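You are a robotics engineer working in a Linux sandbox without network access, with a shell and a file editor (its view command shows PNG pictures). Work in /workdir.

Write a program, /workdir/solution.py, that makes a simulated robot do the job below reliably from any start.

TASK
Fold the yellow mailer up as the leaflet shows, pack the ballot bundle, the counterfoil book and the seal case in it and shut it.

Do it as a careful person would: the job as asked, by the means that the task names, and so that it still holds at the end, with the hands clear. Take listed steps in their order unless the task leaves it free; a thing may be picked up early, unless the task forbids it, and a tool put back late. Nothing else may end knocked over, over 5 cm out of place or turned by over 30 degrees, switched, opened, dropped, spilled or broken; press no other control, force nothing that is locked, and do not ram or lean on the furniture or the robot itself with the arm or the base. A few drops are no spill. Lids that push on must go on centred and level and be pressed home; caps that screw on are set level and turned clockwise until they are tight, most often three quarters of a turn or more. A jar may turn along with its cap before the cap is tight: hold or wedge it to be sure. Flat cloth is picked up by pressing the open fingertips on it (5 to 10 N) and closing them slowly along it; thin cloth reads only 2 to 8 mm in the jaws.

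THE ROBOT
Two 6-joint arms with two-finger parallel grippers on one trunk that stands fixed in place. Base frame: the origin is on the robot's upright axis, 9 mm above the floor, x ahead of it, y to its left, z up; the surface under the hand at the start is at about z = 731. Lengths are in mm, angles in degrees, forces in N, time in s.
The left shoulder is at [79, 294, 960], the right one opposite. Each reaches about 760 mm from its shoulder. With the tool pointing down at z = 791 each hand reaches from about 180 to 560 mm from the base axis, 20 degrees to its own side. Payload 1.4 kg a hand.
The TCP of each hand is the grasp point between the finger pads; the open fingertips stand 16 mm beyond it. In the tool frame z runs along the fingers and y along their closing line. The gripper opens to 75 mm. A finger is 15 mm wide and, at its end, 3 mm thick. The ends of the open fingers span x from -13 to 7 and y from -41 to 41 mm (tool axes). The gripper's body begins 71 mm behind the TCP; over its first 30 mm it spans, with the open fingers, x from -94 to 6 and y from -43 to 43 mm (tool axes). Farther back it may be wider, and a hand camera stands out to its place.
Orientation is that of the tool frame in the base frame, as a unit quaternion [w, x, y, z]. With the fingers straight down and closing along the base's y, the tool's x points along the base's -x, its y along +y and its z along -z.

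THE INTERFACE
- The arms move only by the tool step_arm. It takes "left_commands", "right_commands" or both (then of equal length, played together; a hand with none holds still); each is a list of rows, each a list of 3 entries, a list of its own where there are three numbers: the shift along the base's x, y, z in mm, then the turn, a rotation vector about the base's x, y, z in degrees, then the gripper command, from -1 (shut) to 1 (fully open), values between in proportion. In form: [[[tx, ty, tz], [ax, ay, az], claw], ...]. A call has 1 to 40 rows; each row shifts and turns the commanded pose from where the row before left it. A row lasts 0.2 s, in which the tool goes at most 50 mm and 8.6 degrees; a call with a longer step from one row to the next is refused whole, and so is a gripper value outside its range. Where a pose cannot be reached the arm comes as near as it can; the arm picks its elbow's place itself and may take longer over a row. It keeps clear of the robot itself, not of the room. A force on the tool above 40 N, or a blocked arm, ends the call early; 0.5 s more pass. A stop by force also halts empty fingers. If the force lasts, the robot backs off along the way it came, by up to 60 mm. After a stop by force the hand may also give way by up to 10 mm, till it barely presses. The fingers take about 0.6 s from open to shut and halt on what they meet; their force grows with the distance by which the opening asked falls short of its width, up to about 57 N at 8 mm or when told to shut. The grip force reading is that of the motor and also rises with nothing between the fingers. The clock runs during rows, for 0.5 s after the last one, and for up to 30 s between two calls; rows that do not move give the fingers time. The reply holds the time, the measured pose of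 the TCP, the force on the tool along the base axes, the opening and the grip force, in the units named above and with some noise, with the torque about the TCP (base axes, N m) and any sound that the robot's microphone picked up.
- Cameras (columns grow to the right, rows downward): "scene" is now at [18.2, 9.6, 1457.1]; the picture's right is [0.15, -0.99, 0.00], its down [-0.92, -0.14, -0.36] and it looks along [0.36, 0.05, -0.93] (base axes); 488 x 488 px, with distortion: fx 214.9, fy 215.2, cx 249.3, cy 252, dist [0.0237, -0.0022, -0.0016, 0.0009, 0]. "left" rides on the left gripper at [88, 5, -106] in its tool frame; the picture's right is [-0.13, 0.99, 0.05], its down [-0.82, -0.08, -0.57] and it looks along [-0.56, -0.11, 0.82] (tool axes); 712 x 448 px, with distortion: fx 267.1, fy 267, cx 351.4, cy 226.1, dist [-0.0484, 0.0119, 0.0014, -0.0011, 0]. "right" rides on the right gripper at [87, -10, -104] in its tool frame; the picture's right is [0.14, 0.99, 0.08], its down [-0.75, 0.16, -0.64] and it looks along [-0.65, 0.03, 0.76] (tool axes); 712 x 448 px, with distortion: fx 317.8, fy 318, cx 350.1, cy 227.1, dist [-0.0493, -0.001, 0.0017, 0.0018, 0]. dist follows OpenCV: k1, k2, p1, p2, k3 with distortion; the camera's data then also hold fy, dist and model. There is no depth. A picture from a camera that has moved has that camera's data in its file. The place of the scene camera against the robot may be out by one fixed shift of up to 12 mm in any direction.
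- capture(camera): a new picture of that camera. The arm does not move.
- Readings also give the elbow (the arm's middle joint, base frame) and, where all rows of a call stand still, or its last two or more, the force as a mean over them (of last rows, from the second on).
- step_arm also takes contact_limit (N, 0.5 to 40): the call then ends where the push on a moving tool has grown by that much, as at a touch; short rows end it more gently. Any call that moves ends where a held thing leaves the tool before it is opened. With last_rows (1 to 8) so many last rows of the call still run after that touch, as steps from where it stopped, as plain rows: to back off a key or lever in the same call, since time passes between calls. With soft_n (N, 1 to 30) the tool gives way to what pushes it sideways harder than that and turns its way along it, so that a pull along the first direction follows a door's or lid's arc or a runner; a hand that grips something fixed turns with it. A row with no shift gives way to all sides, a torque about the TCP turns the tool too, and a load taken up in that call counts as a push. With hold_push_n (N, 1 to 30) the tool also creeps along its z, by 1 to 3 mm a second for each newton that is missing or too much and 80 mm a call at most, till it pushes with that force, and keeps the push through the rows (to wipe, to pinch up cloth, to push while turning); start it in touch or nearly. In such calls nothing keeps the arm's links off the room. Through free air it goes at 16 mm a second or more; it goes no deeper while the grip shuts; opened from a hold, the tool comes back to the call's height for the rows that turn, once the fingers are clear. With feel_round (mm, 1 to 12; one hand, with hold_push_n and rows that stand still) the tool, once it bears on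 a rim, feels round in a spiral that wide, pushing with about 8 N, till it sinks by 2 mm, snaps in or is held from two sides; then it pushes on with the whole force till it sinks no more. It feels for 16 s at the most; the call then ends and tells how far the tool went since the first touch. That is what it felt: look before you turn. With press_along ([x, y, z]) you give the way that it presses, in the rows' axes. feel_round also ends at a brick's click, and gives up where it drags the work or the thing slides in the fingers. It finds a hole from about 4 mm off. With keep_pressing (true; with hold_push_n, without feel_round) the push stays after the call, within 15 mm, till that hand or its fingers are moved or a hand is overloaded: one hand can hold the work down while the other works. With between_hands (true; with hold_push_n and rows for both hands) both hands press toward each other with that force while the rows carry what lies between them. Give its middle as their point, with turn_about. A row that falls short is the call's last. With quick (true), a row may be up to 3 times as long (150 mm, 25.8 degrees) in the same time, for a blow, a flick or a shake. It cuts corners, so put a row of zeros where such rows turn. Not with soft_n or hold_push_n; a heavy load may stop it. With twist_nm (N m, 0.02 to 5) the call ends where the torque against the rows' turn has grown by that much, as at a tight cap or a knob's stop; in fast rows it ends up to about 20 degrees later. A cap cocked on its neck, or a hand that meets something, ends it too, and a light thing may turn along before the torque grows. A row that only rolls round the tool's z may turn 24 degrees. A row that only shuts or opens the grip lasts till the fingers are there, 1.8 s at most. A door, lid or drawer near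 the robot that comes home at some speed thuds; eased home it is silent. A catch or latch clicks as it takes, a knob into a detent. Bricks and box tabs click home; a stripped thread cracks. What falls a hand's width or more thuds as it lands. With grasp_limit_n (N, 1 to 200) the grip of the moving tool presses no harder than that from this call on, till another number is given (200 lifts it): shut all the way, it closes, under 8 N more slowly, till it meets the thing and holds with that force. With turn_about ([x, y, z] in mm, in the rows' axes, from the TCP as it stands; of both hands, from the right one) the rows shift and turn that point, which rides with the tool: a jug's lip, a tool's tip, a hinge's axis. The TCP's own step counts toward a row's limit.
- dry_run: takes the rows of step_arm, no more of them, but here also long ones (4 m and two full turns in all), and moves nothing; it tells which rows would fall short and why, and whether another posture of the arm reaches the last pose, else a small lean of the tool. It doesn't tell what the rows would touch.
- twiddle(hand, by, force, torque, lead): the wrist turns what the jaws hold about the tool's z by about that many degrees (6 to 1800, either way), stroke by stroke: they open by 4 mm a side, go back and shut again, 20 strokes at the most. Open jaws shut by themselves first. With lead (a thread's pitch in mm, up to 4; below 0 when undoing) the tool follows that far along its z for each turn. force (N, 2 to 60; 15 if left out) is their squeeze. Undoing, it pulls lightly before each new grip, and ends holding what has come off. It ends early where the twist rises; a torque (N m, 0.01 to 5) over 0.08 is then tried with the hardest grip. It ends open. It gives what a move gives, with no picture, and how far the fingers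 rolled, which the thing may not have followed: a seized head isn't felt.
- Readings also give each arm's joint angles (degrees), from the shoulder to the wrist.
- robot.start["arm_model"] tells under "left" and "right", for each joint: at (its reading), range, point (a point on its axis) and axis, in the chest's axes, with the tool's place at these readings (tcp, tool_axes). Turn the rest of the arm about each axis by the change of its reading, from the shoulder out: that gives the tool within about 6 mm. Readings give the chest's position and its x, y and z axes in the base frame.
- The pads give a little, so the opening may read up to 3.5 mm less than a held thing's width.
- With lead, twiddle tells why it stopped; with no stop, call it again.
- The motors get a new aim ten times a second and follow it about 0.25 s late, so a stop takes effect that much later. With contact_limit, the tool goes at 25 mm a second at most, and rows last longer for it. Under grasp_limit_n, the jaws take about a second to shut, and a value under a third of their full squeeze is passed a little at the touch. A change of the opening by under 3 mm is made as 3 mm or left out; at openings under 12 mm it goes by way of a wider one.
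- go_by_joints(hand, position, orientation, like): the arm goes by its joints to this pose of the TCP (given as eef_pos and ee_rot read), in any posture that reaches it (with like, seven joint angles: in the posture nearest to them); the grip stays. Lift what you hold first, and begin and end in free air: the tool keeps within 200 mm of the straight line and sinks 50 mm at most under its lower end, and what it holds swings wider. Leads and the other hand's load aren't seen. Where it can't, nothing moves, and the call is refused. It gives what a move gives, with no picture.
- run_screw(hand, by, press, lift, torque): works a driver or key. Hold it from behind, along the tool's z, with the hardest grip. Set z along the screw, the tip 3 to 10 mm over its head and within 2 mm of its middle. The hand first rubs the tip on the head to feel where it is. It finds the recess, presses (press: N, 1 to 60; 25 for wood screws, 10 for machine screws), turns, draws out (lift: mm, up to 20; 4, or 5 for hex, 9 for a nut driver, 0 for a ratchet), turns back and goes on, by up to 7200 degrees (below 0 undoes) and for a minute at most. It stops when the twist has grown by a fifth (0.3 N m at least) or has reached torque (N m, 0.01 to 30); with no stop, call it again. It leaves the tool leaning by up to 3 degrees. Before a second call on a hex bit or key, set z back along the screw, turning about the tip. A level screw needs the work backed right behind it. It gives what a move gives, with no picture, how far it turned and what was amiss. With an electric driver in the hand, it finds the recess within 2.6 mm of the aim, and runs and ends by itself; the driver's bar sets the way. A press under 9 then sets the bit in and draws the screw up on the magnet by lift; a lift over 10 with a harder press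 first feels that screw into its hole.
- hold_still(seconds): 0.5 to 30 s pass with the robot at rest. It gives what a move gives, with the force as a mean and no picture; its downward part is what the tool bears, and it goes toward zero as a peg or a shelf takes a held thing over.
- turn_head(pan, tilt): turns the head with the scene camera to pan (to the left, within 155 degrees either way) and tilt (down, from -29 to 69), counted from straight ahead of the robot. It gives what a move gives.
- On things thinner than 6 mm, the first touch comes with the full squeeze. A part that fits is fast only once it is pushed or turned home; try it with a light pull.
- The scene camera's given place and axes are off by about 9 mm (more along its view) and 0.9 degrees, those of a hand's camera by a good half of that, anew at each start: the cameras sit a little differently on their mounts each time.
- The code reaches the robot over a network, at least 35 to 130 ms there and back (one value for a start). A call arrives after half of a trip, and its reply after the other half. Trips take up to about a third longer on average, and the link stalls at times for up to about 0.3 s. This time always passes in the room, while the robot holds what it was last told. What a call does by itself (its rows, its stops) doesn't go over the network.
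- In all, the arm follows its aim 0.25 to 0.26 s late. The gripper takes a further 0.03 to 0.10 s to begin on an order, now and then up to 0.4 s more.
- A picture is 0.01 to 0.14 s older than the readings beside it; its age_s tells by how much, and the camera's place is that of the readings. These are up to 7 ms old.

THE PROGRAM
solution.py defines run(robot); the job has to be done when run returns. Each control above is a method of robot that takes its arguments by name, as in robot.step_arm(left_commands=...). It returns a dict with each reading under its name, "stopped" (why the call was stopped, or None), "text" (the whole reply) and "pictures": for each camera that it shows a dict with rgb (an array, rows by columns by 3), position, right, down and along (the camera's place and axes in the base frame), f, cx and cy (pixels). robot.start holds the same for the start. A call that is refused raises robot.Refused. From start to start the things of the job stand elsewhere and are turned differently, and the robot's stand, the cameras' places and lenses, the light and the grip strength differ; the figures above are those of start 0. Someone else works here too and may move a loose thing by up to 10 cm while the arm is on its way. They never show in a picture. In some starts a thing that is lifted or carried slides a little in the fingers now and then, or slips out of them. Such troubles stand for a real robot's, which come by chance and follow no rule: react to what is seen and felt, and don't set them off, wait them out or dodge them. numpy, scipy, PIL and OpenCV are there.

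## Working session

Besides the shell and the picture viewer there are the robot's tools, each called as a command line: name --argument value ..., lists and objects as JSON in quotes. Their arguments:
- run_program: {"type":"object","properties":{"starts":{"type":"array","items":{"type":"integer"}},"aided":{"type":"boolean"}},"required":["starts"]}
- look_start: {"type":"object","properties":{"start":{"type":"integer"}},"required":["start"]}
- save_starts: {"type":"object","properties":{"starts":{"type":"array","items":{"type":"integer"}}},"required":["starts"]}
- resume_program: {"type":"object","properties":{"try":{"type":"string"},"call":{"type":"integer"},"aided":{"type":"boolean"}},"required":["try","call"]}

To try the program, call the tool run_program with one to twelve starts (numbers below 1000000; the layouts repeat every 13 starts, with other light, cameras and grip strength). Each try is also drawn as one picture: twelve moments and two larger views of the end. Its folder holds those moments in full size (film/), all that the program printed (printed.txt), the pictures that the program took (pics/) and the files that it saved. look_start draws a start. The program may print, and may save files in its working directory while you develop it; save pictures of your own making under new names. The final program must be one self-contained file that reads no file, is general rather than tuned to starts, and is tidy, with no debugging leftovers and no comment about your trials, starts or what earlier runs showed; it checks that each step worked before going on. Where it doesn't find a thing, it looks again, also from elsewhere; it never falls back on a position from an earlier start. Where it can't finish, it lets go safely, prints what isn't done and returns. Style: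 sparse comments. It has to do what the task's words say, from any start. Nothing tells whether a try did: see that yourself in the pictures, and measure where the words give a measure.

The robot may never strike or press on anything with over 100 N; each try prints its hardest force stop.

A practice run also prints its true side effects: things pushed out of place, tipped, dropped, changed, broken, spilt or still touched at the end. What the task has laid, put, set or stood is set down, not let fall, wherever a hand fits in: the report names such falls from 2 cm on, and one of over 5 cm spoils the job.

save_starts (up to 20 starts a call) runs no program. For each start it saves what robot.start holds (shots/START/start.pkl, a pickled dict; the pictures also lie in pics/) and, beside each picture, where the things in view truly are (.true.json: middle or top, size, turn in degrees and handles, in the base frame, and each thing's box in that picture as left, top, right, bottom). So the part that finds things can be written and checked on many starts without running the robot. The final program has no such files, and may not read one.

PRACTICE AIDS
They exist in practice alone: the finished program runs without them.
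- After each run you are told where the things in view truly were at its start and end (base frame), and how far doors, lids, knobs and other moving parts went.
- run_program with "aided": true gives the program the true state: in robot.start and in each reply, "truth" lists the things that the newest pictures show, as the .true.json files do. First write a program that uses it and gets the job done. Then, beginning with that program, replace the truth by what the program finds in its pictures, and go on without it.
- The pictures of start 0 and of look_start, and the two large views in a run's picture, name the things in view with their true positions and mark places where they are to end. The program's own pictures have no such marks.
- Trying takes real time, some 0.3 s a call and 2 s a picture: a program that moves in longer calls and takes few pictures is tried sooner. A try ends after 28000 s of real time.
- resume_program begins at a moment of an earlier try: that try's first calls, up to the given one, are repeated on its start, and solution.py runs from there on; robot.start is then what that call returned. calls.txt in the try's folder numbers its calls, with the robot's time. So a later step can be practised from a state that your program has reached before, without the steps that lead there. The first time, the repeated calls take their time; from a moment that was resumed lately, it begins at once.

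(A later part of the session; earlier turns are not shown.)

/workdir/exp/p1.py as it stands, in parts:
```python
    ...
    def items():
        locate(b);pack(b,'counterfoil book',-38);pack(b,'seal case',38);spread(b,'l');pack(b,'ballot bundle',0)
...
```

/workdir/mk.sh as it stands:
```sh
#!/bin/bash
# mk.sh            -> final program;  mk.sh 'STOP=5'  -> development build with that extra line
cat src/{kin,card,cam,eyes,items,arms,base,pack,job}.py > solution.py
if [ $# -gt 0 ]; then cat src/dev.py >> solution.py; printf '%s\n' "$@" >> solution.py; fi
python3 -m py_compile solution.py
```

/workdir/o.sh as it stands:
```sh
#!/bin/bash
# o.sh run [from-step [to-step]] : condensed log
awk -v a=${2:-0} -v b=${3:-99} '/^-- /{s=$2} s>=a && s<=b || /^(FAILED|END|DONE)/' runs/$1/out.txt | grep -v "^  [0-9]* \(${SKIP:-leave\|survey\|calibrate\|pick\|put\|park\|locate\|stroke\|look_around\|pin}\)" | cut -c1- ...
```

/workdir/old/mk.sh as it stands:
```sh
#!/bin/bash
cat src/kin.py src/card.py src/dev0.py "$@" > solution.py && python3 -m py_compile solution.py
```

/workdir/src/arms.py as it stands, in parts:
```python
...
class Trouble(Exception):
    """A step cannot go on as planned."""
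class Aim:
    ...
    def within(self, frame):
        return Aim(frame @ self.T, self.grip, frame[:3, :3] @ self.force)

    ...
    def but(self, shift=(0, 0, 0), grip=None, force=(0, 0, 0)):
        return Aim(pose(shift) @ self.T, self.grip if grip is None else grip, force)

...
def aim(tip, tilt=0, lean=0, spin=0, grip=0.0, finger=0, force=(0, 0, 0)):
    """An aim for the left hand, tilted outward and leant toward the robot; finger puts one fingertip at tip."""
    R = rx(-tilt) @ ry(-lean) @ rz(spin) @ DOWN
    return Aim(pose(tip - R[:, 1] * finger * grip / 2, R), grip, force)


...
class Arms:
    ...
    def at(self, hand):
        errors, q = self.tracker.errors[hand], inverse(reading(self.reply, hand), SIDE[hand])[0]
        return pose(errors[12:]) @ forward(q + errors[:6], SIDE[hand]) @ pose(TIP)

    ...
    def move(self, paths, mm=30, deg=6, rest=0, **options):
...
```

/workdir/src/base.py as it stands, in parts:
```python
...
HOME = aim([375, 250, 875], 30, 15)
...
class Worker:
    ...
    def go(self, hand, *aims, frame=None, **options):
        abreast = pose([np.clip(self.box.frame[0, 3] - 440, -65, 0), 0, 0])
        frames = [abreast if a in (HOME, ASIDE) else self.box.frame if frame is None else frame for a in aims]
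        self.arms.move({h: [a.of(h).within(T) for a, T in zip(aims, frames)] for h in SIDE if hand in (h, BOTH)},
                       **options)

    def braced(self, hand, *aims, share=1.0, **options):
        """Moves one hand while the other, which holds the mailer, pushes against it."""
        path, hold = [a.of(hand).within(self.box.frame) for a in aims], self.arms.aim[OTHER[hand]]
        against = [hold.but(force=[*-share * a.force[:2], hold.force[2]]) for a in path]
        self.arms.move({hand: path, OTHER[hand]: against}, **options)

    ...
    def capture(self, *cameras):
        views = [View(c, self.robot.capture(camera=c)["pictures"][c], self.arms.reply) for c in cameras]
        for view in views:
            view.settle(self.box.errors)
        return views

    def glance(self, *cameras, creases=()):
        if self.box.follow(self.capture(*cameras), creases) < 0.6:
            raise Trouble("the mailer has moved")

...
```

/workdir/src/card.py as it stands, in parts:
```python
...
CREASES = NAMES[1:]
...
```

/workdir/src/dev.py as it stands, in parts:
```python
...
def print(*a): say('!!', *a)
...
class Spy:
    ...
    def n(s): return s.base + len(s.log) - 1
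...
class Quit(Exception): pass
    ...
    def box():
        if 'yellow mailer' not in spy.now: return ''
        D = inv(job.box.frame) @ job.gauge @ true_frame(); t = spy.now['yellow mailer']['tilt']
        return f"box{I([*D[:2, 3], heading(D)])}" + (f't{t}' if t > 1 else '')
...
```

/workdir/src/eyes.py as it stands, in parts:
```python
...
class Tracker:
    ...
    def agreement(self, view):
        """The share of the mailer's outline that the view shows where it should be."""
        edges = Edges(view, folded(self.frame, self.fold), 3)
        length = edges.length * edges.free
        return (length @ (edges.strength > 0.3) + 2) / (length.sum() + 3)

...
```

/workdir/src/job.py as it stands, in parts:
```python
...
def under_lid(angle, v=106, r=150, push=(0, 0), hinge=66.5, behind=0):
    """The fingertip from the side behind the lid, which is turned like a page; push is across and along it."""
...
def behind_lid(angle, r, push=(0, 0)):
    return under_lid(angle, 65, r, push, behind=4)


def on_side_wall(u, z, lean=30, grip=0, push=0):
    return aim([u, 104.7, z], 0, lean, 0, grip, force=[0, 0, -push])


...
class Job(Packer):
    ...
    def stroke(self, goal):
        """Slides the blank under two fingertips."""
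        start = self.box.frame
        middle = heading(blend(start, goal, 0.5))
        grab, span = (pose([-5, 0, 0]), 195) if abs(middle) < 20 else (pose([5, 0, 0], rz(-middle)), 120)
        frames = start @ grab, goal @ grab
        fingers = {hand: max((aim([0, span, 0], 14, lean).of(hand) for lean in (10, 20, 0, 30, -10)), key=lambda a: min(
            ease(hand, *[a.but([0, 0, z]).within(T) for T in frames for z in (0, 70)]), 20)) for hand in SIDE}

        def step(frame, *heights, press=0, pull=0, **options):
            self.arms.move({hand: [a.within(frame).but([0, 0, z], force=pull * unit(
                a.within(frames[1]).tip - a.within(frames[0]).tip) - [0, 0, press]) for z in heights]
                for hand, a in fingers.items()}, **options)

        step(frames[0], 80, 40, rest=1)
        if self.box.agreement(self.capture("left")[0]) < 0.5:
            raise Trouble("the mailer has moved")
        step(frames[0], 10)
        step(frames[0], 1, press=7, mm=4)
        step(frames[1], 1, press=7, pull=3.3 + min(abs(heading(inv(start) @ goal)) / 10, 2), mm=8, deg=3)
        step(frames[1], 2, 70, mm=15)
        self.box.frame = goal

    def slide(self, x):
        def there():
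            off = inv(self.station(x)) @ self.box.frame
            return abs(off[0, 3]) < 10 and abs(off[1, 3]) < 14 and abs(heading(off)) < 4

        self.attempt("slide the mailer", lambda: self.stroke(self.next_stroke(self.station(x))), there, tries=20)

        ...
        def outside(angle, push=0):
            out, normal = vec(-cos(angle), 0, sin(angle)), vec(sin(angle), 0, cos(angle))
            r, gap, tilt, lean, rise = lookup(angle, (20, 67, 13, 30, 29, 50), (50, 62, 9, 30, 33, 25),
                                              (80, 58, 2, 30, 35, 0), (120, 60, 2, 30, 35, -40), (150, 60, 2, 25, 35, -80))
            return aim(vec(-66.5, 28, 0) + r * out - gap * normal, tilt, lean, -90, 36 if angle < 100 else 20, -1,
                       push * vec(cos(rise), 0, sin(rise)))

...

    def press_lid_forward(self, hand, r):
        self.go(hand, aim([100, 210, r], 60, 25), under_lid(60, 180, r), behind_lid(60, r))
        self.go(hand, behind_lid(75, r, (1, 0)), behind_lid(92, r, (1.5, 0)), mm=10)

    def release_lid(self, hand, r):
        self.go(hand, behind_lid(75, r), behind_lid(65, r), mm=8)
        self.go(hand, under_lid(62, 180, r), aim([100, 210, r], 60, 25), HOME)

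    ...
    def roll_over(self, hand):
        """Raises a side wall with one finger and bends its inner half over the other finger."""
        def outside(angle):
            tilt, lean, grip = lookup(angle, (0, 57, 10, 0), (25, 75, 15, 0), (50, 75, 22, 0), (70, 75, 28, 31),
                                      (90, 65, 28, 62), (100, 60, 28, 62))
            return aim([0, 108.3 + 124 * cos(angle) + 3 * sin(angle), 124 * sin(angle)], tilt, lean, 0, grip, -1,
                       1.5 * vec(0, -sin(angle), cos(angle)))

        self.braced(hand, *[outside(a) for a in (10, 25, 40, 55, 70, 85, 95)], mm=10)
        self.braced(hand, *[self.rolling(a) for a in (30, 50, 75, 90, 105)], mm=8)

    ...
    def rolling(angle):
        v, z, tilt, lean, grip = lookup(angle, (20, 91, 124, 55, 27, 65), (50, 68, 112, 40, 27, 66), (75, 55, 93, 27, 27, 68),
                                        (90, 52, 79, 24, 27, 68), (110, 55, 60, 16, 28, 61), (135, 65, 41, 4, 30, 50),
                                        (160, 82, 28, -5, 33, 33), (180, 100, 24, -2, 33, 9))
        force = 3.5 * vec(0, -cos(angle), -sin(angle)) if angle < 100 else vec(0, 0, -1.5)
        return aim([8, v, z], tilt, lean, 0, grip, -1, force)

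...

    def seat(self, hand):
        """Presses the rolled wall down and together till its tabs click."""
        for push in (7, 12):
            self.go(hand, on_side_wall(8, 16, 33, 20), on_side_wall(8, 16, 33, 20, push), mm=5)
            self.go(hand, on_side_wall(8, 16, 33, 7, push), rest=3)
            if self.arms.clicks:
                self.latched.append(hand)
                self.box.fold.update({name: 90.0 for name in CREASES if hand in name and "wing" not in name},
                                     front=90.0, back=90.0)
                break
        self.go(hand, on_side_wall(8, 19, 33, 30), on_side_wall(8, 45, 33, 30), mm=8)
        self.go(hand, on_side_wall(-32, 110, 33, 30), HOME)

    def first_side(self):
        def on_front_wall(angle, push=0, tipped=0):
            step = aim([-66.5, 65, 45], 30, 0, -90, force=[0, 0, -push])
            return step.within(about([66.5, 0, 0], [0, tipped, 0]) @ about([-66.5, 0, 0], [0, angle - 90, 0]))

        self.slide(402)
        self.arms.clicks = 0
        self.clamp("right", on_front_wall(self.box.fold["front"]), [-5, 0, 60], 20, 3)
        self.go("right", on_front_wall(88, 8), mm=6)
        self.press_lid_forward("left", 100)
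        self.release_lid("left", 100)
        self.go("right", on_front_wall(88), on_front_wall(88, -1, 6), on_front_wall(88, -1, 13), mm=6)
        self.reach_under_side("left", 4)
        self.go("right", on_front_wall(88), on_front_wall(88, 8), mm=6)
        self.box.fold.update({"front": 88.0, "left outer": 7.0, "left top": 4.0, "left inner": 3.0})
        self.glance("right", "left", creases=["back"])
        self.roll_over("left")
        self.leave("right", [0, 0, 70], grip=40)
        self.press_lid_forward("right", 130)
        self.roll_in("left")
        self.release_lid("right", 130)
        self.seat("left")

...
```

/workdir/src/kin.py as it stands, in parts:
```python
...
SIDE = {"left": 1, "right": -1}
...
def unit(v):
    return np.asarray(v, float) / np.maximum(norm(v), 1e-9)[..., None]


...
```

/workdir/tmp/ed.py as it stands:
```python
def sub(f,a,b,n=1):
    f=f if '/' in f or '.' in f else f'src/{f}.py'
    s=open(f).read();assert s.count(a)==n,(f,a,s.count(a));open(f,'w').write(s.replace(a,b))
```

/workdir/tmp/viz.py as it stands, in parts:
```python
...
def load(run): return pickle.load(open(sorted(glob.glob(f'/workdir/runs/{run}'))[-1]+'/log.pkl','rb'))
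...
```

```bash
cd /workdir; ./o.sh 074_start10 9 | sed 's/ [lr]\[[^g]* 1\]e[^g]*g0//'
```

```text
-- 9 fold the right ears in
 * 284 see 0.62 [394 -1 0] box[-12 0 0] lw=24/18
 * 284 see 0.98 [381 -1 0] box[0 0 -1]
 * 294 see 0.98 [391 -1 1] box[1 0 0]
 * 304 see 0.98 [393 -1 0] box[1 0 0]
 * 309 see 0.96 [395 -2 0] box[0 1 0]
  310 fold_ears r[99 139 20]e[1 0 2]F[4 0 0]g0 box[0 1 0] 
  311 fold_ears r[54 62 32]e[9 2 5]F[-1 1 1]g0 box[0 1 0] b=73 rbe=170
  312 fold_ears r[26 119 24]e[1 2 -2]F[-1 -1 0]g0 box[0 1 0] rbe=91
  314 fold_ears r[-94 143 13]e[0 -1 -2]F[0 1 2]g0 box[0 1 -1] 
  315 fold_ears r[-54 62 18]e[-11 0 2]F[1 1 -1]g0 box[0 1 -1] f=71 rfe=170
  317 fold_ears r[-26 119 17]e[-1 -1 0]F[2 0 -2]g0 box[0 1 -1] rfe=92
 * 323 see 0.97 [395 -1 0] box[0 0 -1] f=68/nan b=73/nan rfe=94/91 rbe=91/91
== 9 call 324 t=531
-- 10 fold the left ears in
 * 329 see 0.95 [396 1 0] box[-1 -2 -1] rfe=96/91
  330 fold_ears l[97 140 20]e[1 4 -3]F[5 1 -1]g0 box[-1 -2 -1] lbe=-11
  331 fold_ears l[54 62 32]e[9 4 3]F[-1 1 2]g0 box[-1 -2 -1] b=58 lbe=155
  332 fold_ears l[26 119 24]e[3 -1 1]F[-2 -2 1]g0 box[-1 -2 -1] lbe=83
  334 fold_ears l[-93 144 13]e[0 1 -2]F[-1 0 2]g0 box[-1 -2 -1] 
  335 fold_ears l[-54 62 18]e[-10 0 -2]F[1 2 0]g0 box[-1 -2 -1] lfe=171
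  336 fold_ears l[-26 119 17]e[0 1 -1]F[2 0 -1]g0 box[-1 -2 -1] lfe=92
 * 342 see 0.97 [394 -1 0] box[1 0 -1] f=70/nan b=60/nan lfe=93/92 lbe=83/83
== 10 call 343 t=582
-- 11 roll the left wall in
  344 clamp r[-82 65 42]e[-3 2 -4]F[0 0 2]g40 box[1 0 -1] 
  345 clamp r[-82 65 42]e[-2 3 -5]F[0 1 1]g3 box[-1 1 -1] 
  346 first_side r[-68 65 45]e[-3 5 -6]F[-1 0 6]g3 box[-1 1 -1] f=88
  347 press_lid_forward l[120 65 85]e[7 8 3]F[-1 4 1]g0 box[3 -5 -4] b=67 lw=28
  348 press_lid_forward l[67 65 100]e[5 4 2]F[4 3 -1]g0 box[-1 -7 -2] b=92 lid=3 lw=24
  349 release_lid l[112 65 89]e[-1 -2 -1]F[-1 0 0]g0 box[-2 -6 -2] b=86
  350 release_lid l[-64 251 132]e[5 -5 2]F[1 1 0]g0 box[-2 -6 -1] 
  351 first_side r[-55 65 74]e[1 2 0]F[-2 1 0]g3 box[6 3 -2]t15 b=78
  352 reach_under_side l[-25 280 4]e[-3 -2 -1]F[-1 0 1]g0 box[6 3 -1]t15 f=86
  353 reach_under_side l[-25 235 4]e[2 3 -1]F[1 3 -1]g0 box[5 1 -2]t15 
  354 first_side r[-68 65 45]e[-5 10 -6]F[0 1 4]g3 box[-1 -7 -2] lo=7 lt=4 li=3
 * 356 see 0.96 [390 -8 -1] box[2 0 -1] b=78/77
  357 roll_over l[0 115 96]e[-1 -2 4]F[-2 1 0]g62 r[-63 59 45]e[-6 9 -6]F[1 2 4]g3 box[2 0 -1] lbe=91 lo=90 lt=8 li=7
  358 roll_over l[8 84 55]e[-4 -2 -1]F[-1 1 2]g62 r[-63 59 45]e[-5 10 -6]F[0 -1 5]g3 box[2 0 -1] lbe=94 lt=52 li=57
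  360 press_lid_forward r[135 65 111]e[1 1 -1]F[0 -1 1]g0 box[2 0 -1] 
  361 press_lid_forward r[66 65 130]e[-4 0 0]F[2 0 -1]g0 box[-6 1 -9] b=88 lbe=90 lt=56 lw=20
  >> 362 ['stopped in row 14 (left hand): the held thing left the tool; the commanded pose is now the measured one']
  363 roll_in l[8 104 24]e[-5 -9 4]F[2 -1 5]g9 box[-6 -10 -6] lt=68 li=112 rw=5
  364 release_lid r[125 65 116]e[1 1 -3]F[-1 0 0]g0 box[-2 -10 -4] rw=1
  365 release_lid r[-61 243 132]e[3 0 1]F[1 1 0]g0 box[-1 -10 -3] 
  366 seat l[8 105 16]e[-8 -1 -3]F[1 -2 8]g20 box[-3 3 -4] lfe=90 li=103
  367 seat l[8 105 16]e[-9 1 -4]F[0 0 10]g9 box[-3 1 -3] li=111
  369 seat l[8 105 16]e[-10 0 -5]F[1 -1 14]g20 box[-2 4 -3] lt=71 li=100
  370 seat l[8 105 16]e[-10 3 -5]F[-2 0 15]g9 box[-2 2 -3] li=111
  371 seat l[8 105 45]e[-4 -2 0]F[-1 0 -1]g30 box[0 10 -4]t6 lt=62 li=100
  372 seat l[-69 257 132]e[-5 2 -5]F[0 -1 -1]g9 box[-81 155 1]t44 b=83 lid=-1 lt=65 li=115
 * 376 see 0.06 [392 -8 -1] box[-83 156 2]t44 f=88/83 b=78/83 lbe=83/90 lo=7/90 lt=4/65 li=3/115
 * 376 see 0.21 [426 172 18] box[-115 13 -17]t44 f=89/83 b=77/83 lbe=82/90 lo=7/90 lt=4/65 li=3/115 lw=24/20
 * 380 see 0.06 [427 167 19] box[-184 153 -19]t64 f=88/83 b=75/84 lfe=93/88 lo=6/51 lt=4/37 li=3/68 lw=24/20
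 * 380 see 0.30 [270 192 -180] box[66 -61 180]t64 f=90/83 b=77/84 lfe=93/88 lo=8/51 lt=4/37 li=3/68 lw=24/20
 * 384 see 0.31 [270 192 180] box[66 -62 180]t64 f=90/83 b=76/84 lo=9/51 lt=4/37 li=3/68 lw=25/20
 * 384 see 0.13 [270 121 0] box[-66 132 -1]t64 f=93/83 lo=7/51 lt=4/37 li=3/68 lw=24/20
FAILED 11 roll the left wall in the mailer is not to be seen
END f=83 b=84 lfe=88 lbe=83 lo=51 lt=37 li=68 lw=20 rfe=90 rbe=90 wall 280
```

```bash
cd /workdir && cat > tmp/v3.py <<'E'
import pickle,sys
L=pickle.load(open(f'runs/{sys.argv[1]}/log.pkl','rb'));a,b=map(int,sys.argv[2:4]);h=sys.argv[4]
for e in L:
    if a<=e['n']<=b and 'left_opening' in e['reply']:
        T={t['name'].replace('yellow mailer ',''):t for t in e['reply'].get('truth',[])}
        g=lambda n:T.get(n,{}).get('now',float('nan'))
        print(e['n'],e.get('fn'),*[f"{''.join(w[0] for w in n.split())}={g(n):.1f}" for n in('front wall','back wall',h+' front ear',h+' back ear',h+' outer wall',h+' wall top',h+' inner wall')],e['reply'][h+'_opening'],e['reply'][h+'_finger_force'])
E
python3 tmp/v3.py 074_start10 358 371 left; sed -n 99,120p exp/f6.py; sed -n 2,17p exp/f7.py; for r in 050 051 052 053 054 055 058 059; do echo $r; grep -h -B4 -A1 "click" runs/${r}_start0/out.txt | sed 's/box[^y]*//; s/llw=[0-9]* //; s/rlw=[0-9]*//' | cut -c1-170; done | tail -42
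```

```text
358 roll_over fw=88.0 bw=77.7 lfe=91.8 lbe=94.1 low=89.6 lwt=52.3 liw=56.8 62.1 0.7
359 leave fw=83.1 bw=77.7 lfe=91.8 lbe=93.2 low=89.3 lwt=53.1 liw=56.5 62.1 0.5
360 press_lid_forward fw=83.1 bw=77.8 lfe=91.8 lbe=92.3 low=89.0 lwt=53.9 liw=56.4 62.1 0.3
361 press_lid_forward fw=83.0 bw=88.4 lfe=91.7 lbe=89.5 low=88.9 lwt=55.5 liw=55.0 62.1 0.1
362 None fw=nan bw=89.8 lfe=89.9 lbe=89.8 low=90.2 lwt=68.4 liw=111.6 8.9 60.3
363 roll_in fw=nan bw=89.9 lfe=89.8 lbe=89.8 low=90.2 lwt=67.9 liw=112.1 8.6 59.5
364 release_lid fw=83.4 bw=89.9 lfe=89.7 lbe=89.7 low=90.1 lwt=67.4 liw=112.6 8.4 58.7
365 release_lid fw=83.4 bw=89.9 lfe=89.7 lbe=89.7 low=90.1 lwt=67.2 liw=112.8 8.4 57.8
366 seat fw=83.1 bw=89.5 lfe=89.5 lbe=89.6 low=89.4 lwt=67.3 liw=103.4 20.5 0.4
367 seat fw=83.4 bw=89.3 lfe=89.8 lbe=89.6 low=90.0 lwt=69.2 liw=110.8 8.9 20.7
368 None fw=83.2 bw=89.2 lfe=89.5 lbe=89.6 low=89.4 lwt=69.4 liw=101.6 20.0 0.1
369 seat fw=83.2 bw=89.2 lfe=89.5 lbe=89.6 low=89.4 lwt=71.4 liw=99.9 20.0 0.0
370 seat fw=83.5 bw=89.1 lfe=89.6 lbe=89.6 low=90.0 lwt=69.3 liw=110.7 8.9 28.2
371 seat fw=83.4 bw=87.1 lfe=89.4 lbe=89.5 low=89.0 lwt=61.8 liw=99.5 30.5 0.6
def roll(b,h):
    N={'l':'left','r':'right'}[h];b.busy=[N+k for k in(' outer',' top',' inner')];locate(b)
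    R=lambda v,z,tilt,lean,f=(0,0),grip=0:aim([-8,v,z],tilt,lean,0,grip,-1,[0,*f])
    A=lambda a:R(108.3+124*cos(a)+3*sin(a),124*sin(a),*along(a,(0,57,10),(25,75,15),(70,75,28),(100,60,28)),vec(-sin(a),cos(a))*1.5,np.interp(a,[50,90],[0,62]))
    braced(b,h,[A(a) for a in(10,25,40,55)],mm=10);b.show(h);braced(b,h,[A(a) for a in(70,85,95)],mm=10);b.show(h);need(b,N+' outer wall',50,120)
    def C(a):
        v,z,tilt,g=along(a,(20,91,124,55,65),(50,68,112,40,66),(75,55,93,27,68),(90,52,79,24,68),(110,55,60,18,61),(135,65,41,10,48),(160,82,28,6,29),(180,99,24,0,11))
        return R(v,z,tilt,27,vec(-cos(a),-sin(a))*3.5*(a<100)+vec(0,-3)*(a>=100),g)
    braced(b,h,[C(a) for a in(30,50,75)],mm=8);b.show(h)
    braced(b,h,[C(90),C(105)],mm=8);b.show(h)
    o='lr'[h=='l'];O={'l':'left','r':'right'}[o]
    S=b.here(O).mirrored(SIDE[O])
    go(b,o,[S.but(),S.but(grip=40),S.but([0,0,70],40),HOME])
    P=lambda w,r,f=(0,0):page(w,65,r,f,lag=4)
    go(b,o,[aim([90,220,130],60,25),page(62,180,130),P(62,130)])
    go(b,o,[P(75,130,(1,0)),P(91,130,(1.5,0))],mm=10);b.show('lr')
    for As in((122,135),(148,160),(170,180)): go(b,h,[C(a) for a in As],mm=4);b.show(h,b.last[N+'_opening'])
    go(b,h,[C(180).but(grip=0,force=[0,0,-3])],rest=5);b.show(h,b.last[N+'_opening'])
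    go(b,o,[P(75,130),P(65,130)],mm=8);go(b,o,[page(62,180,130),aim([90,220,130],60,25),HOME]);b.show()
    go(b,h,[C(180).but(grip=40)],rest=3);b.show(h);b.cap('left');b.cap('right')
    b.fold.update({k:90 for k in b.busy});b.busy=()
    go(b,h,[C(180).but([-30,0,80],40),HOME]);b.show();b.cap('left');b.cap('scene')
def roll2(b,h):
    N={'l':'left','r':'right'}[h];b.busy=[N+k for k in(' outer',' top',' inner')]+['left outer','left top','left inner','left front ear','left back ear']
    R=lambda v,z,tilt,lean,f=(0,0),grip=0:aim([8,v,z],tilt,lean,0,grip,-1,[0,*f])
    A=lambda a:R(108.3+124*cos(a)+3*sin(a),124*sin(a),*along(a,(0,57,10),(25,75,15),(70,75,28),(100,60,28)),vec(-sin(a),cos(a))*1.5,np.interp(a,[50,90],[0,62]))
    braced(b,h,[A(a) for a in(10,25,40,55)],mm=10);b.show(h);braced(b,h,[A(a) for a in(70,85,95)],mm=10);b.show(h);need(b,N+' outer wall',50,120)
    def C(a):
        v,z,tilt,g=along(a,(20,91,124,55,65),(50,68,112,40,66),(75,55,93,27,68),(90,52,79,24,68),(110,55,60,16,61),(135,65,41,4,50),(160,82,28,-5,33),(180,100,24,-2,9))
        return R(v,z,tilt,np.interp(a,[100,160],[27,33]),vec(-cos(a),-sin(a))*3.5*(a<100)+vec(0,-1.5)*(a>=100),g)
    braced(b,h,[C(a) for a in(30,50,75)],mm=8);b.show(h)
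    braced(b,h,[C(90),C(105)],mm=8);b.show(h)
    for As in((122,135),(148,160),(170,180)): go(b,h,[C(a) for a in As],mm=4,grasp_limit_n=200);b.show(h,(b.last[N+'_opening'],b.last[N+'_finger_force']))
    S=lambda z,f=0,g=12,t=0:aim([8,104.7,z],t,33,0,g,0,[0,0,-f])
    for t in (5,0): go(b,h,[S(22,0,3,t)],deg=2);b.show(h,(b.last[N+'_opening'],b.last[N+'_finger_force']))
    go(b,h,[S(22,0,15)],rest=2);b.show(h);go(b,h,[S(14,2,15)],mm=5);b.show(h);go(b,h,[S(14,12,15)],mm=5);b.show(h)
    go(b,h,[S(19,0,30),S(45,0,30)],mm=8);go(b,h,[S(110,0,30).but([-40,0,0]),HOME]);b.show()
    b.fold.update({k:90 for k in b.busy});b.busy=()
050
051
052
053
054
055
-- 11
155  l[ 21.3 105.4  42.4] e[-3.7  0.9 -2.6] F[-1  0  0] y-1 t0 bw=91 fw=88 lbe=90 lfe=90 liw=106 low=90 lwt=73 
156  l[ 22.  105.7  16.4] e[-3.   1.2 -2.6] F[ 0 -1  2] y-2 t0 bw=91 fw=88 lbe=90 lfe=90 liw=106 low=90 lwt=73 
157 4 l[ 20.3 104.9  14.7] e[-4.7  0.4 -4.3] F[ 0 -1  4] y-2 t0 bw=91 fw=88 lbe=90 lfe=90 liw=100 low=90 lwt=79 
  >> 158  ['heard: click, click']
159 8 l[ 19.3 104.4  13.5] e[-5.7 -0.1 -5.5] F[ 1  0 11] y-2 t0 bw=91 fw=88 lbe=90 lfe=90 liw=99 low=90 lwt=80 
058
059
```

```bash
cd /workdir && grep -l click runs/*/out.txt; for f in $(grep -l click runs/*/out.txt | grep -v 055); do grep -h -B8 -A2 "click" $f | sed 's/box[^y]*//; s/ l[a-z][a-z]=[0-9]*//g; s/rlw=[0-9]*//' | cut -c1-170; done | tail -24; grep -B14 "^-- 11" runs/055_start0/out.txt | sed 's/box[^y]*//; s/llw=[0-9]* //; s/rlw=[0-9]*//' | cut -c1-170
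python3 - <<'E'
import pickle
L=pickle.load(open('runs/074_start10/log.pkl','rb'))
for e in L:
    if e['n']==366:
        for t in e['reply']['truth']:
            if 'left inner' in t['name'] or 'left wall top' in t['name']: print(t)
E
```

```text
runs/055_start0/out.txt
runs/060_start0/out.txt
-- 15
208 (21.6, 0.5) r[   3.6 -107.7   12.9] e[-4.4 -3.  -3.1] F[-2 -2  7] y0 t0 fw=89 rbe=90 rfe=90 riw=109 row=90 rwt=70
209 (21.6, 0.5) r[   1.8 -106.7   11.2] e[-6.2 -2.  -4.8] F[-1 -2 14] y0 t0 fw=89 rbe=90 rfe=90 riw=109 row=90 rwt=70
  >> 210  ['heard: click, click']
210 (9.1, 12.2) r[   1.3 -103.7   10. ] e[-6.7  1.  -6. ] F[-2  0 12] y0 t0 fw=89 rbe=90 rfe=90 riw=100 row=90 rwt=80
212 (9.1, 12.5) r[   0.6 -103.8    9.1] e[-7.4  0.9 -6.9] F[-1  0 16] y0 t0 fw=89 rbe=90 rfe=90 riw=100 row=90 rwt=80
-- 11
{'name': 'yellow mailer left inner wall', 'centre': [383.0, 91.0, 783.0], 'handles': [[383.0, 86.0, 755.0]], 'moves': 'turns', 'axis': [1.0, -0.06, 0.0], 'pivot': [384.0, 97.0, 818.0], 'now': 103.4, 'shut_open': [90.0, 0.0]}
{'name': 'yellow mailer left wall top', 'centre': [384.0, 100.0, 817.0], 'moves': 'turns', 'axis': [1.0, -0.06, 0.0], 'pivot': [384.0, 104.0, 815.0], 'now': 67.3, 'shut_open': [90.0, 0.0]}
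```

```bash
cd /workdir && python3 - <<'E'
exec(open('tmp/ed.py').read())
s=open('src/job.py').read()
a=s.index('        def step(frame, *heights');b=s.index('    def slide(self, x):')
s=s[:a]+'''        begin, end = ({hand: a.within(frame) for hand, a in fingers.items()} for frame in frames)
        way = {hand: end[hand].tip - begin[hand].tip for hand in SIDE}
        self.arms.move({hand: [a.but([0, 0, 80]), a.but([0, 0, 40])] for hand, a in begin.items()}, rest=1)
        if self.box.agreement(self.capture("left")[0]) < 0.5:
            raise Trouble("the mailer has moved")
        self.arms.move({hand: [a.but([0, 0, 10]), a.but([0, 0, 1], force=[0, 0, -7])] for hand, a in begin.items()}, mm=10)
        due = {hand: self.arms.at(hand)[:3, 3] + way[hand] for hand in SIDE}
        self.arms.move({hand: [a.but([0, 0, 1], force=3 * unit(way[hand]) - [0, 0, 7])] for hand, a in end.items()},
                       mm=8, deg=3)
        self.arms.move({hand: [a.but(np.clip(due[hand] - self.arms.at(hand)[:3, 3], -25, 25) * [1, 1, 0], force=a.force)]
                        for hand, a in self.arms.aim.items()}, mm=8)
        self.arms.move({hand: [a.but([0, 0, 2]), a.but([0, 0, 70])] for hand, a in end.items()}, mm=15)
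        self.box.frame = goal

'''+s[b:]
a=s.index('    def seat(self, hand):');b=s.index('    def first_side(self):')
s=s[:a]+'''    def seat(self, hand):
        """Presses the rolled wall down in a light grip till its tabs click."""
        self.go(hand, on_side_wall(12, 24, 33), grasp_limit_n=6, rest=2)
        for push, squeeze in ((16, 6), (22, 7), (22, 12), (27, 4), (27, 9)):
            self.go(hand, on_side_wall(12, 16, 33, 0, push), mm=5, rest=4, grasp_limit_n=squeeze)
            if not self.arms.clicks:
                self.go(hand, on_side_wall(12, 16, 33, 14, push), rest=2)
            if self.arms.clicks:
                break
        else:
            self.go(hand, *[self.rolling(a).but() for a in (180, 160, 135, 110, 100)], mm=8)
            raise Trouble("the tabs do not click")
        self.latched.append(hand)
        self.box.fold.update({name: 90.0 for name in CREASES if hand in name and "wing" not in name}, front=88.0, back=90.0)
        self.go(hand, on_side_wall(12, 19, 33), on_side_wall(12, 19, 33, 30), on_side_wall(4, 45, 33, 30), mm=8)
        self.go(hand, on_side_wall(-32, 110, 33, 30), HOME)

'''+s[b:]
a=s.index('    def press_lid_forward');b=s.index('    def release_lid')
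s=s[:a]+'''    def press_lid_forward(self, hand, r):
        start = self.box.fold["back"] - 15
        self.go(hand, aim([100, 220, r], 60, 25), under_lid(start, 190, r), behind_lid(start, r))
        self.go(hand, behind_lid(78, r, (1, 0)), behind_lid(92, r, (1.5, 0)), mm=10)

'''+s[b:]
open('src/job.py','w').write(s)
sub('job','''        self.go("right", on_front_wall(88, 8), mm=6)
''','''        self.go("right", on_front_wall(80, 6), on_front_wall(96, 8), on_front_wall(88, 8), mm=6)
''')
sub('job','''for hand in SIDE}

        begin, end''','''for hand in SIDE}
        begin, end''')
E
./mk.sh 'STOP=13'
```

```text
(no output)
```

resume_program --try "074_start10" --call 343 --aided true

```text
start 10: the program ran to its end; ended at 727 s after 69 calls; force stops 0; side effects: none; picture: runs/075_start10/film.png
truly, at the start (base frame, mm): yellow mailer middle [423.0, 74.0, 742.0], turned 138.0 degrees; ballot bundle middle [580.0, 318.0, 749.0], turned 157.0 degrees; yellow mailer inside top [420.0, 71.0, 744.0], turned 138.0 degrees; counterfoil book middle [425.0, -389.0, 749.0], turned -175.0 degrees; seal case middle [436.0, 374.0, 749.0], turned 131.0 degrees; yellow mailer lid middle [285.0, -77.0, 742.0], turned to -0.0 degrees (shut 90.0, open 0.0); yellow mailer right lid wing middle [193.0, 6.0, 742.0], turned to 0.0 degrees (shut 90.0, open 0.0); yellow mailer back wall middle [353.0, -2.0, 742.0], turned to -0.0 degrees (shut 90.0, open 0.0); yellow mailer right back ear middle [254.0, 90.0, 742.0], turned to 0.0 degrees (shut 90.0, open 0.0); yellow mailer tuck flap middle [220.0, -150.0, 742.0], turned to -0.0 degrees (shut 90.0, open 0.0); yellow mailer left lid wing middle [377.0, -161.0, 742.0], turned to 0.0 degrees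 (shut 90.0, open 0.0); yellow mailer left back ear middle [455.0, -92.0, 742.0], turned to 0.0 degrees (shut 90.0, open 0.0); yellow mailer right outer wall middle [315.0, 172.0, 742.0], turned to -0.0 degrees (shut 90.0, open 0.0); yellow mailer right wall top middle [286.0, 198.0, 742.0], turned to 0.0 degrees (shut 90.0, open 0.0); yellow mailer right inner wall middle [256.0, 225.0, 742.0], turned to 0.0 degrees (shut 90.0, open 0.0); yellow mailer left outer wall middle [530.0, -23.0, 742.0], turned to -0.0 degrees (shut 90.0, open 0.0)
truly, at the end (base frame, mm): yellow mailer middle [398.0, 0.0, 742.0], turned -90.0 degrees; ballot bundle middle [617.0, 362.0, 749.0], turned -172.0 degrees; yellow mailer inside top [402.0, 0.0, 744.0], turned -90.0 degrees; counterfoil book middle [425.0, -389.0, 749.0], turned -175.0 degrees; seal case middle [502.0, 402.0, 749.0], turned -167.0 degrees; yellow mailer left wall top middle [398.0, 105.0, 816.0], turned to 78.2 degrees (shut 90.0, open 0.0); yellow mailer right wall top middle [398.0, -105.0, 816.0], turned to 88.2 degrees (shut 90.0, open 0.0); yellow mailer left lid wing middle [457.0, 123.0, 881.0], turned to 19.4 degrees (shut 90.0, open 0.0); yellow mailer left front ear middle [361.0, 105.0, 778.0], turned to 89.6 degrees (shut 90.0, open 0.0); yellow mailer right front ear middle [361.0, -105.0, 778.0], turned to 89.6 degrees (shut 90.0, open 0.0); yellow mailer right lid wing middle [466.0, -124.0, 881.0], turned to 1.3 degrees (shut 90.0, open 0.0); yellow mailer left outer wall middle [398.0, 109.0, 779.0], turned to 89.7 degrees (shut 90.0, open 0.0); yellow mailer right outer wall middle [398.0, -108.0, 779.0], turned to 89.6 degrees (shut 90.0, open 0.0); yellow mailer left inner wall middle [398.0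, 102.0, 781.0], turned to 101.1 degrees (shut 90.0, open 0.0); yellow mailer right inner wall middle [398.0, -101.0, 780.0], turned to 91.2 degrees (shut 90.0, open 0.0); yellow mailer left back ear middle [435.0, 105.0, 778.0], turned to 89.6 degrees (shut 90.0, open 0.0)
truly, parts that move: yellow mailer lid turns from 90 (shut) to 0 (open) degrees: -0 at the start, -0 to 4.5 on the way, 0.4 at the end; yellow mailer right lid wing turns from 90 (shut) to 0 (open) degrees: 0 at the start, 0 to 4.1 on the way, 1.3 at the end; yellow mailer back wall turns from 90 (shut) to 0 (open) degrees: -0 at the start, -0 to 92 on the way, 88.9 at the end; yellow mailer right back ear turns from 90 (shut) to 0 (open) degrees: 0 at the start, -14.8 to 169.8 on the way, 89.6 at the end; yellow mailer tuck flap turns from 90 (shut) to 0 (open) degrees: -0 at the start, -0.2 to -0 on the way, -0.2 at the end; yellow mailer left lid wing turns from 90 (shut) to 0 (open) degrees: 0 at the start, 0 to 21.2 on the way, 19.4 at the end; yellow mailer left back ear turns from 90 (shut) to 0 (open) degrees: 0 at the start, -14.8 to 155.4 on the way, 89.6 at the end; yellow mailer right outer wall turns from 90 (shut) to 0 (open) degrees: -0 at the start, -0 to 90.3 on the way, 89.6 at the end
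```

```bash
cd /workdir; ./o.sh 075_start10 9 | sed 's/ [lr]\[[^g]* 1\]e[^g]*g0//'
```

```text
-- 11 roll the left wall in
  344 clamp r[-82 65 42]e[-3 2 -4]F[0 0 1]g40 box[1 0 -1] f=72 b=59 lfe=92 rfe=91 rbe=91
  345 clamp r[-82 65 42]e[-2 3 -5]F[0 1 1]g3 box[-1 1 0] 
  346 first_side r[-68 65 45]e[-2 4 -6]F[2 0 3]g3 box[-1 1 -1] f=88
  347 press_lid_forward l[140 65 68]e[-1 -2 0]F[-3 1 2]g0 box[-1 1 -1] lbe=83 lw=19
  348 press_lid_forward l[67 65 100]e[0 -1 5]F[3 1 1]g0 box[-2 1 0]t3 f=92 b=92 lw=21
  349 release_lid l[112 65 89]e[0 -1 -2]F[-1 1 1]g0 box[-2 1 0] f=88 b=86
  350 release_lid l[-64 251 132]e[5 -3 2]F[0 2 -1]g0 box[-2 1 0] 
  351 first_side r[-55 65 74]e[1 1 0]F[-2 1 0]g3 box[5 4 -1]t15 f=86 b=78
  352 reach_under_side l[-25 280 4]e[-2 -1 -2]F[-1 -1 1]g0 box[5 4 -1]t15 
  353 reach_under_side l[-25 235 4]e[5 6 -1]F[0 3 0]g0 box[5 -4 -2]t15 
  354 first_side r[-68 65 45]e[-3 8 -6]F[1 -1 3]g3 box[2 -6 -2] lo=6 lt=4 li=3
 * 356 see 0.96 [394 -8 -1] box[2 1 0] b=78/77
  357 roll_over l[0 115 96]e[-1 -2 4]F[-1 1 0]g62 r[-66 60 45]e[-4 8 -6]F[-1 2 4]g3 box[1 1 0] lbe=91 lo=90 lt=8 li=7
  358 roll_over l[8 84 55]e[-4 -2 -1]F[-1 1 2]g62 r[-66 60 45]e[-3 9 -6]F[0 -2 5]g3 box[1 1 0] lbe=95 lt=52 li=56
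  360 press_lid_forward r[129 65 114]e[0 1 1]F[-1 0 1]g0 box[1 1 0] 
  361 press_lid_forward r[66 65 130]e[-4 0 0]F[2 0 0]g0 box[-6 3 -8] b=89 lbe=90 lt=55
  362 roll_in l[8 104 24]e[-1 -10 4]F[-2 -1 3]g9 box[-6 -10 -6] lid=4 lt=69 li=111 rw=4
  >> 363 ['stopped in row 1 (left hand): the held thing left the tool; the commanded pose is now the measured one']
  364 release_lid r[125 65 116]e[2 2 -3]F[-3 0 2]g0 box[-1 -12 -4] lid=2
  365 release_lid r[-60 244 132]e[3 1 1]F[1 2 -1]g0 box[-1 -12 -3] 
  366 seat l[12 105 24]e[-2 -4 5]F[1 -1 1]g9 box[7 -4 -1] 
  371 seat l[12 105 16]e[-9 0 -5]F[0 -2 14]g9 box[5 -2 -1] 
  372 seat l[12 105 16]e[-9 -1 -7]F[2 -1 14]g14 box[5 -1 -1] lt=78 li=101
  >> 373 ['heard: click, click']
  373 seat l[12 105 16]e[-10 1 -7]F[0 0 15]g9 box[4 -1 -1] f=88 lt=81
  374 seat l[4 105 45]e[-3 -1 1]F[1 -1 -1]g30 box[4 3 -1] 
  375 seat l[-71 256 132]e[-1 -1 -2]F[-2 -1 -1]g1 box[4 3 -1] 
 * 379 see 0.99 [398 -5 -2] box[0 0 0] lt=90/80 li=89/99
== 11 call 380 t=668
-- 12 roll the right wall in
  381 clamp l[-14 105 44]e[-4 3 -3]F[-1 0 1]g40 box[0 0 0] 
  382 clamp l[-14 105 44]e[-4 4 -5]F[0 1 0]g9 box[-1 4 0] 
  383 tow l[-14 105 44]e[-7 0 -4]F[-1 0 2]g9 box[-5 -1 -1] 
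 * 384 see 0.98 [406 -1 -1] box[-1 0 -1] lt=89/80 li=89/100
  385 second_side l[-11 111 44]e[-8 3 -4]F[1 -2 0]g9 box[-1 7 0]t7 
  386 reach_under_side r[-25 280 20]e[-6 1 -1]F[-1 0 0]g0 box[-1 7 0]t6 
  387 reach_under_side r[-25 235 20]e[-2 3 -1]F[0 1 -1]g0 box[-1 7 0]t6 
  388 second_side l[-11 105 44]e[-7 4 -4]F[-1 1 3]g9 box[2 6 0] ro=10 rt=5 ri=4
  389 roll_over r[0 115 96]e[1 -1 5]F[0 1 -2]g62 l[-11 105 44]e[-7 3 -5]F[0 3 6]g9 box[5 6 1] ro=88
  390 roll_over r[8 84 55]e[-3 -1 -2]F[-3 1 1]g62 l[-11 105 44]e[-7 4 -5]F[0 1 4]g9 box[5 6 1] rt=97 ri=11
  391 roll_in r[8 104 24]e[5 -7 10]F[-1 1 5]g13 box[5 7 1] rt=71 ri=103
  392 seat r[12 105 24]e[2 -7 10]F[-2 -2 5]g13 box[5 7 1] 
  397 seat r[12 105 16]e[2 -4 -4]F[-1 -1 14]g15 box[5 7 1] 
  398 seat r[12 105 16]e[2 -4 -4]F[0 0 15]g15 box[5 7 1] 
  399 seat r[12 105 16]e[2 -4 -4]F[0 -1 16]g15 box[5 7 1] 
  400 seat r[12 105 16]e[2 -4 -4]F[0 -1 16]g15 box[5 7 1] 
  401 seat r[12 105 16]e[2 -4 -4]F[-1 0 18]g15 box[5 7 1] 
  402 seat r[12 105 16]e[1 -3 -4]F[1 -1 18]g14 box[5 6 1] ri=109
  403 seat r[12 105 16]e[0 -1 -5]F[2 -2 15]g9 box[5 6 1] 
  >> 404 ['heard: click, click']
  404 seat r[12 105 16]e[0 -3 -7]F[1 -1 15]g14 box[5 6 1] rt=88 ri=92
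  405 seat r[4 105 45]e[-1 0 -1]F[1 -1 -1]g30 box[3 1 0] rw=1
  406 seat r[-62 250 132]e[-1 0 -4]F[-3 -1 0]g0 box[3 1 0] 
 * 411 see 0.99 [408 1 0] box[0 -1 0] lt=90/78 li=89/101
== 12 call 412 t=726
DONE
END f=89 b=89 lfe=90 lbe=90 lo=90 lt=78 li=101 lw=19 rfe=90 rbe=90 ro=90 rt=88 ri=91 wall 240
```

```bash
cd /workdir && python3 - <<'E'
exec(open('tmp/ed.py').read())
s=open('src/job.py').read()
a=s.index('    def seat(self, hand):');b=s.index('        else:\n            self.go(hand, *[self.rolling(a).but()')
s=s[:a]+'''    def seat(self, hand):
        """Leans on the rolled wall, squeezes its tabs over their slots and lets them sink in till they click."""
        for push, squeeze in ((18, 14), (22, 14), (25, 20), (25, 11), (27, 25), (27, 14)):
            leaning = on_side_wall(12, 16, 33, 14).but(force=[0.13 * push, 0, -push])
            self.go(hand, leaning.but(grip=0, force=leaning.force), mm=5, rest=4, grasp_limit_n=squeeze)
            self.go(hand, leaning, rest=3)
            if self.arms.clicks:
                break
'''+s[b:]
open('src/job.py','w').write(s)
sub('job','on_side_wall(12, 19, 33), on_side_wall(12, 19, 33, 30)','on_side_wall(12, 19, 33, 14), on_side_wall(12, 19, 33, 30)')
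sub('job','''        self.box.fold.update({"front": 88.0, "left outer": 7.0, "left top": 4.0, "left inner": 3.0})
        self.glance("right", "left", creases=["back"])
''','''        self.box.fold["front"] = 88.0
''')
sub('job','''        self.braced(hand, *[outside(a) for a in (10, 25, 40, 55, 70, 85, 95)], mm=10)
''','''        self.box.fold.update({hand + " outer": 8.0, hand + " top": 4.0, hand + " inner": 3.0})
        self.glance(*SIDE, creases=["back"])
        self.braced(hand, *[outside(a) for a in (10, 25, 40, 55, 70, 85, 95)], mm=10)
''')
E
./mk.sh 'ONCE=2'
```

```text
(no output)
```

resume_program --try "075_start10" --call 412 --aided true

```text
start 10: the program ran to its end; ended at 1150 s after 280 calls; force stops 0; side effects: none; picture: runs/076_start10/film.png
truly, at the start (base frame, mm): yellow mailer middle [423.0, 74.0, 742.0], turned 138.0 degrees; ballot bundle middle [580.0, 318.0, 749.0], turned 157.0 degrees; yellow mailer inside top [420.0, 71.0, 744.0], turned 138.0 degrees; counterfoil book middle [425.0, -389.0, 749.0], turned -175.0 degrees; seal case middle [436.0, 374.0, 749.0], turned 131.0 degrees; yellow mailer lid middle [285.0, -77.0, 742.0], turned to -0.0 degrees (shut 90.0, open 0.0); yellow mailer right lid wing middle [193.0, 6.0, 742.0], turned to 0.0 degrees (shut 90.0, open 0.0); yellow mailer back wall middle [353.0, -2.0, 742.0], turned to -0.0 degrees (shut 90.0, open 0.0); yellow mailer right back ear middle [254.0, 90.0, 742.0], turned to 0.0 degrees (shut 90.0, open 0.0); yellow mailer tuck flap middle [220.0, -150.0, 742.0], turned to -0.0 degrees (shut 90.0, open 0.0); yellow mailer left lid wing middle [377.0, -161.0, 742.0], turned to 0.0 degrees (shut 90.0, open 0.0); yellow mailer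 left back ear middle [455.0, -92.0, 742.0], turned to 0.0 degrees (shut 90.0, open 0.0); yellow mailer right outer wall middle [315.0, 172.0, 742.0], turned to -0.0 degrees (shut 90.0, open 0.0); yellow mailer right wall top middle [286.0, 198.0, 742.0], turned to 0.0 degrees (shut 90.0, open 0.0); yellow mailer right inner wall middle [256.0, 225.0, 742.0], turned to 0.0 degrees (shut 90.0, open 0.0); yellow mailer left outer wall middle [530.0, -23.0, 742.0], turned to -0.0 degrees (shut 90.0, open 0.0)
truly, at the end (base frame, mm): yellow mailer middle [422.0, 274.0, 742.0], turned -100.0 degrees; ballot bundle middle [454.0, 338.0, 752.0], turned 170.0 degrees; yellow mailer inside top [426.0, 273.0, 744.0], turned -100.0 degrees; counterfoil book middle [425.0, -389.0, 749.0], turned -175.0 degrees; seal case middle [503.0, 407.0, 749.0], turned -171.0 degrees; yellow mailer front wall middle [356.0, 286.0, 779.0], turned to 89.4 degrees (shut 90.0, open 0.0); yellow mailer right wall top middle [404.0, 171.0, 816.0], turned to 88.2 degrees (shut 90.0, open 0.0); yellow mailer lid middle [489.0, 262.0, 880.0], turned to -0.1 degrees (shut 90.0, open 0.0); yellow mailer right inner wall middle [405.0, 174.0, 780.0], turned to 91.3 degrees (shut 90.0, open 0.0); yellow mailer right outer wall middle [403.0, 167.0, 779.0], turned to 89.6 degrees (shut 90.0, open 0.0); yellow mailer tuck flap middle [490.0, 262.0, 978.0], turned to -0.2 degrees (shut 90.0, open 0.0); yellow mailer right lid wing middle [467.0, 140.0, 881.0], turned to 1.2 degrees (shut 90.0, open 0.0); yellow mailer left wall top middle [441.0, 378.0, 816.0], turned to 79.9 degrees (shut 90.0, open 0.0); yellow mailer back wall middle [488.0, 262.0, 779.0], turned to 89.5 degrees (shut 90.0, open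 0.0); yellow mailer left front ear middle [405.0, 384.0, 778.0], turned to 89.6 degrees (shut 90.0, open 0.0); yellow mailer left inner wall middle [440.0, 374.0, 781.0], turned to 99.4 degrees (shut 90.0, open 0.0)
truly, parts that move: yellow mailer lid turns from 90 (shut) to 0 (open) degrees: -0 at the start, -2 to 4.5 on the way, -0.1 at the end; yellow mailer right lid wing turns from 90 (shut) to 0 (open) degrees: 0 at the start, 0 to 4.1 on the way, 1.2 at the end; yellow mailer back wall turns from 90 (shut) to 0 (open) degrees: -0 at the start, -0 to 92 on the way, 89.5 at the end; yellow mailer right back ear turns from 90 (shut) to 0 (open) degrees: 0 at the start, 0 to 90.8 on the way, 89.6 at the end; yellow mailer tuck flap turns from 90 (shut) to 0 (open) degrees: -0 at the start, -0.2 to -0 on the way, -0.2 at the end; yellow mailer left lid wing turns from 90 (shut) to 0 (open) degrees: 0 at the start, 0 to 21.2 on the way, 19.4 at the end; yellow mailer left back ear turns from 90 (shut) to 0 (open) degrees: 0 at the start, 0 to 95.2 on the way, 89.6 at the end; yellow mailer right outer wall turns from 90 (shut) to 0 (open) degrees: -0 at the start, -0 to 90.3 on the way, 89.6 at the end
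```

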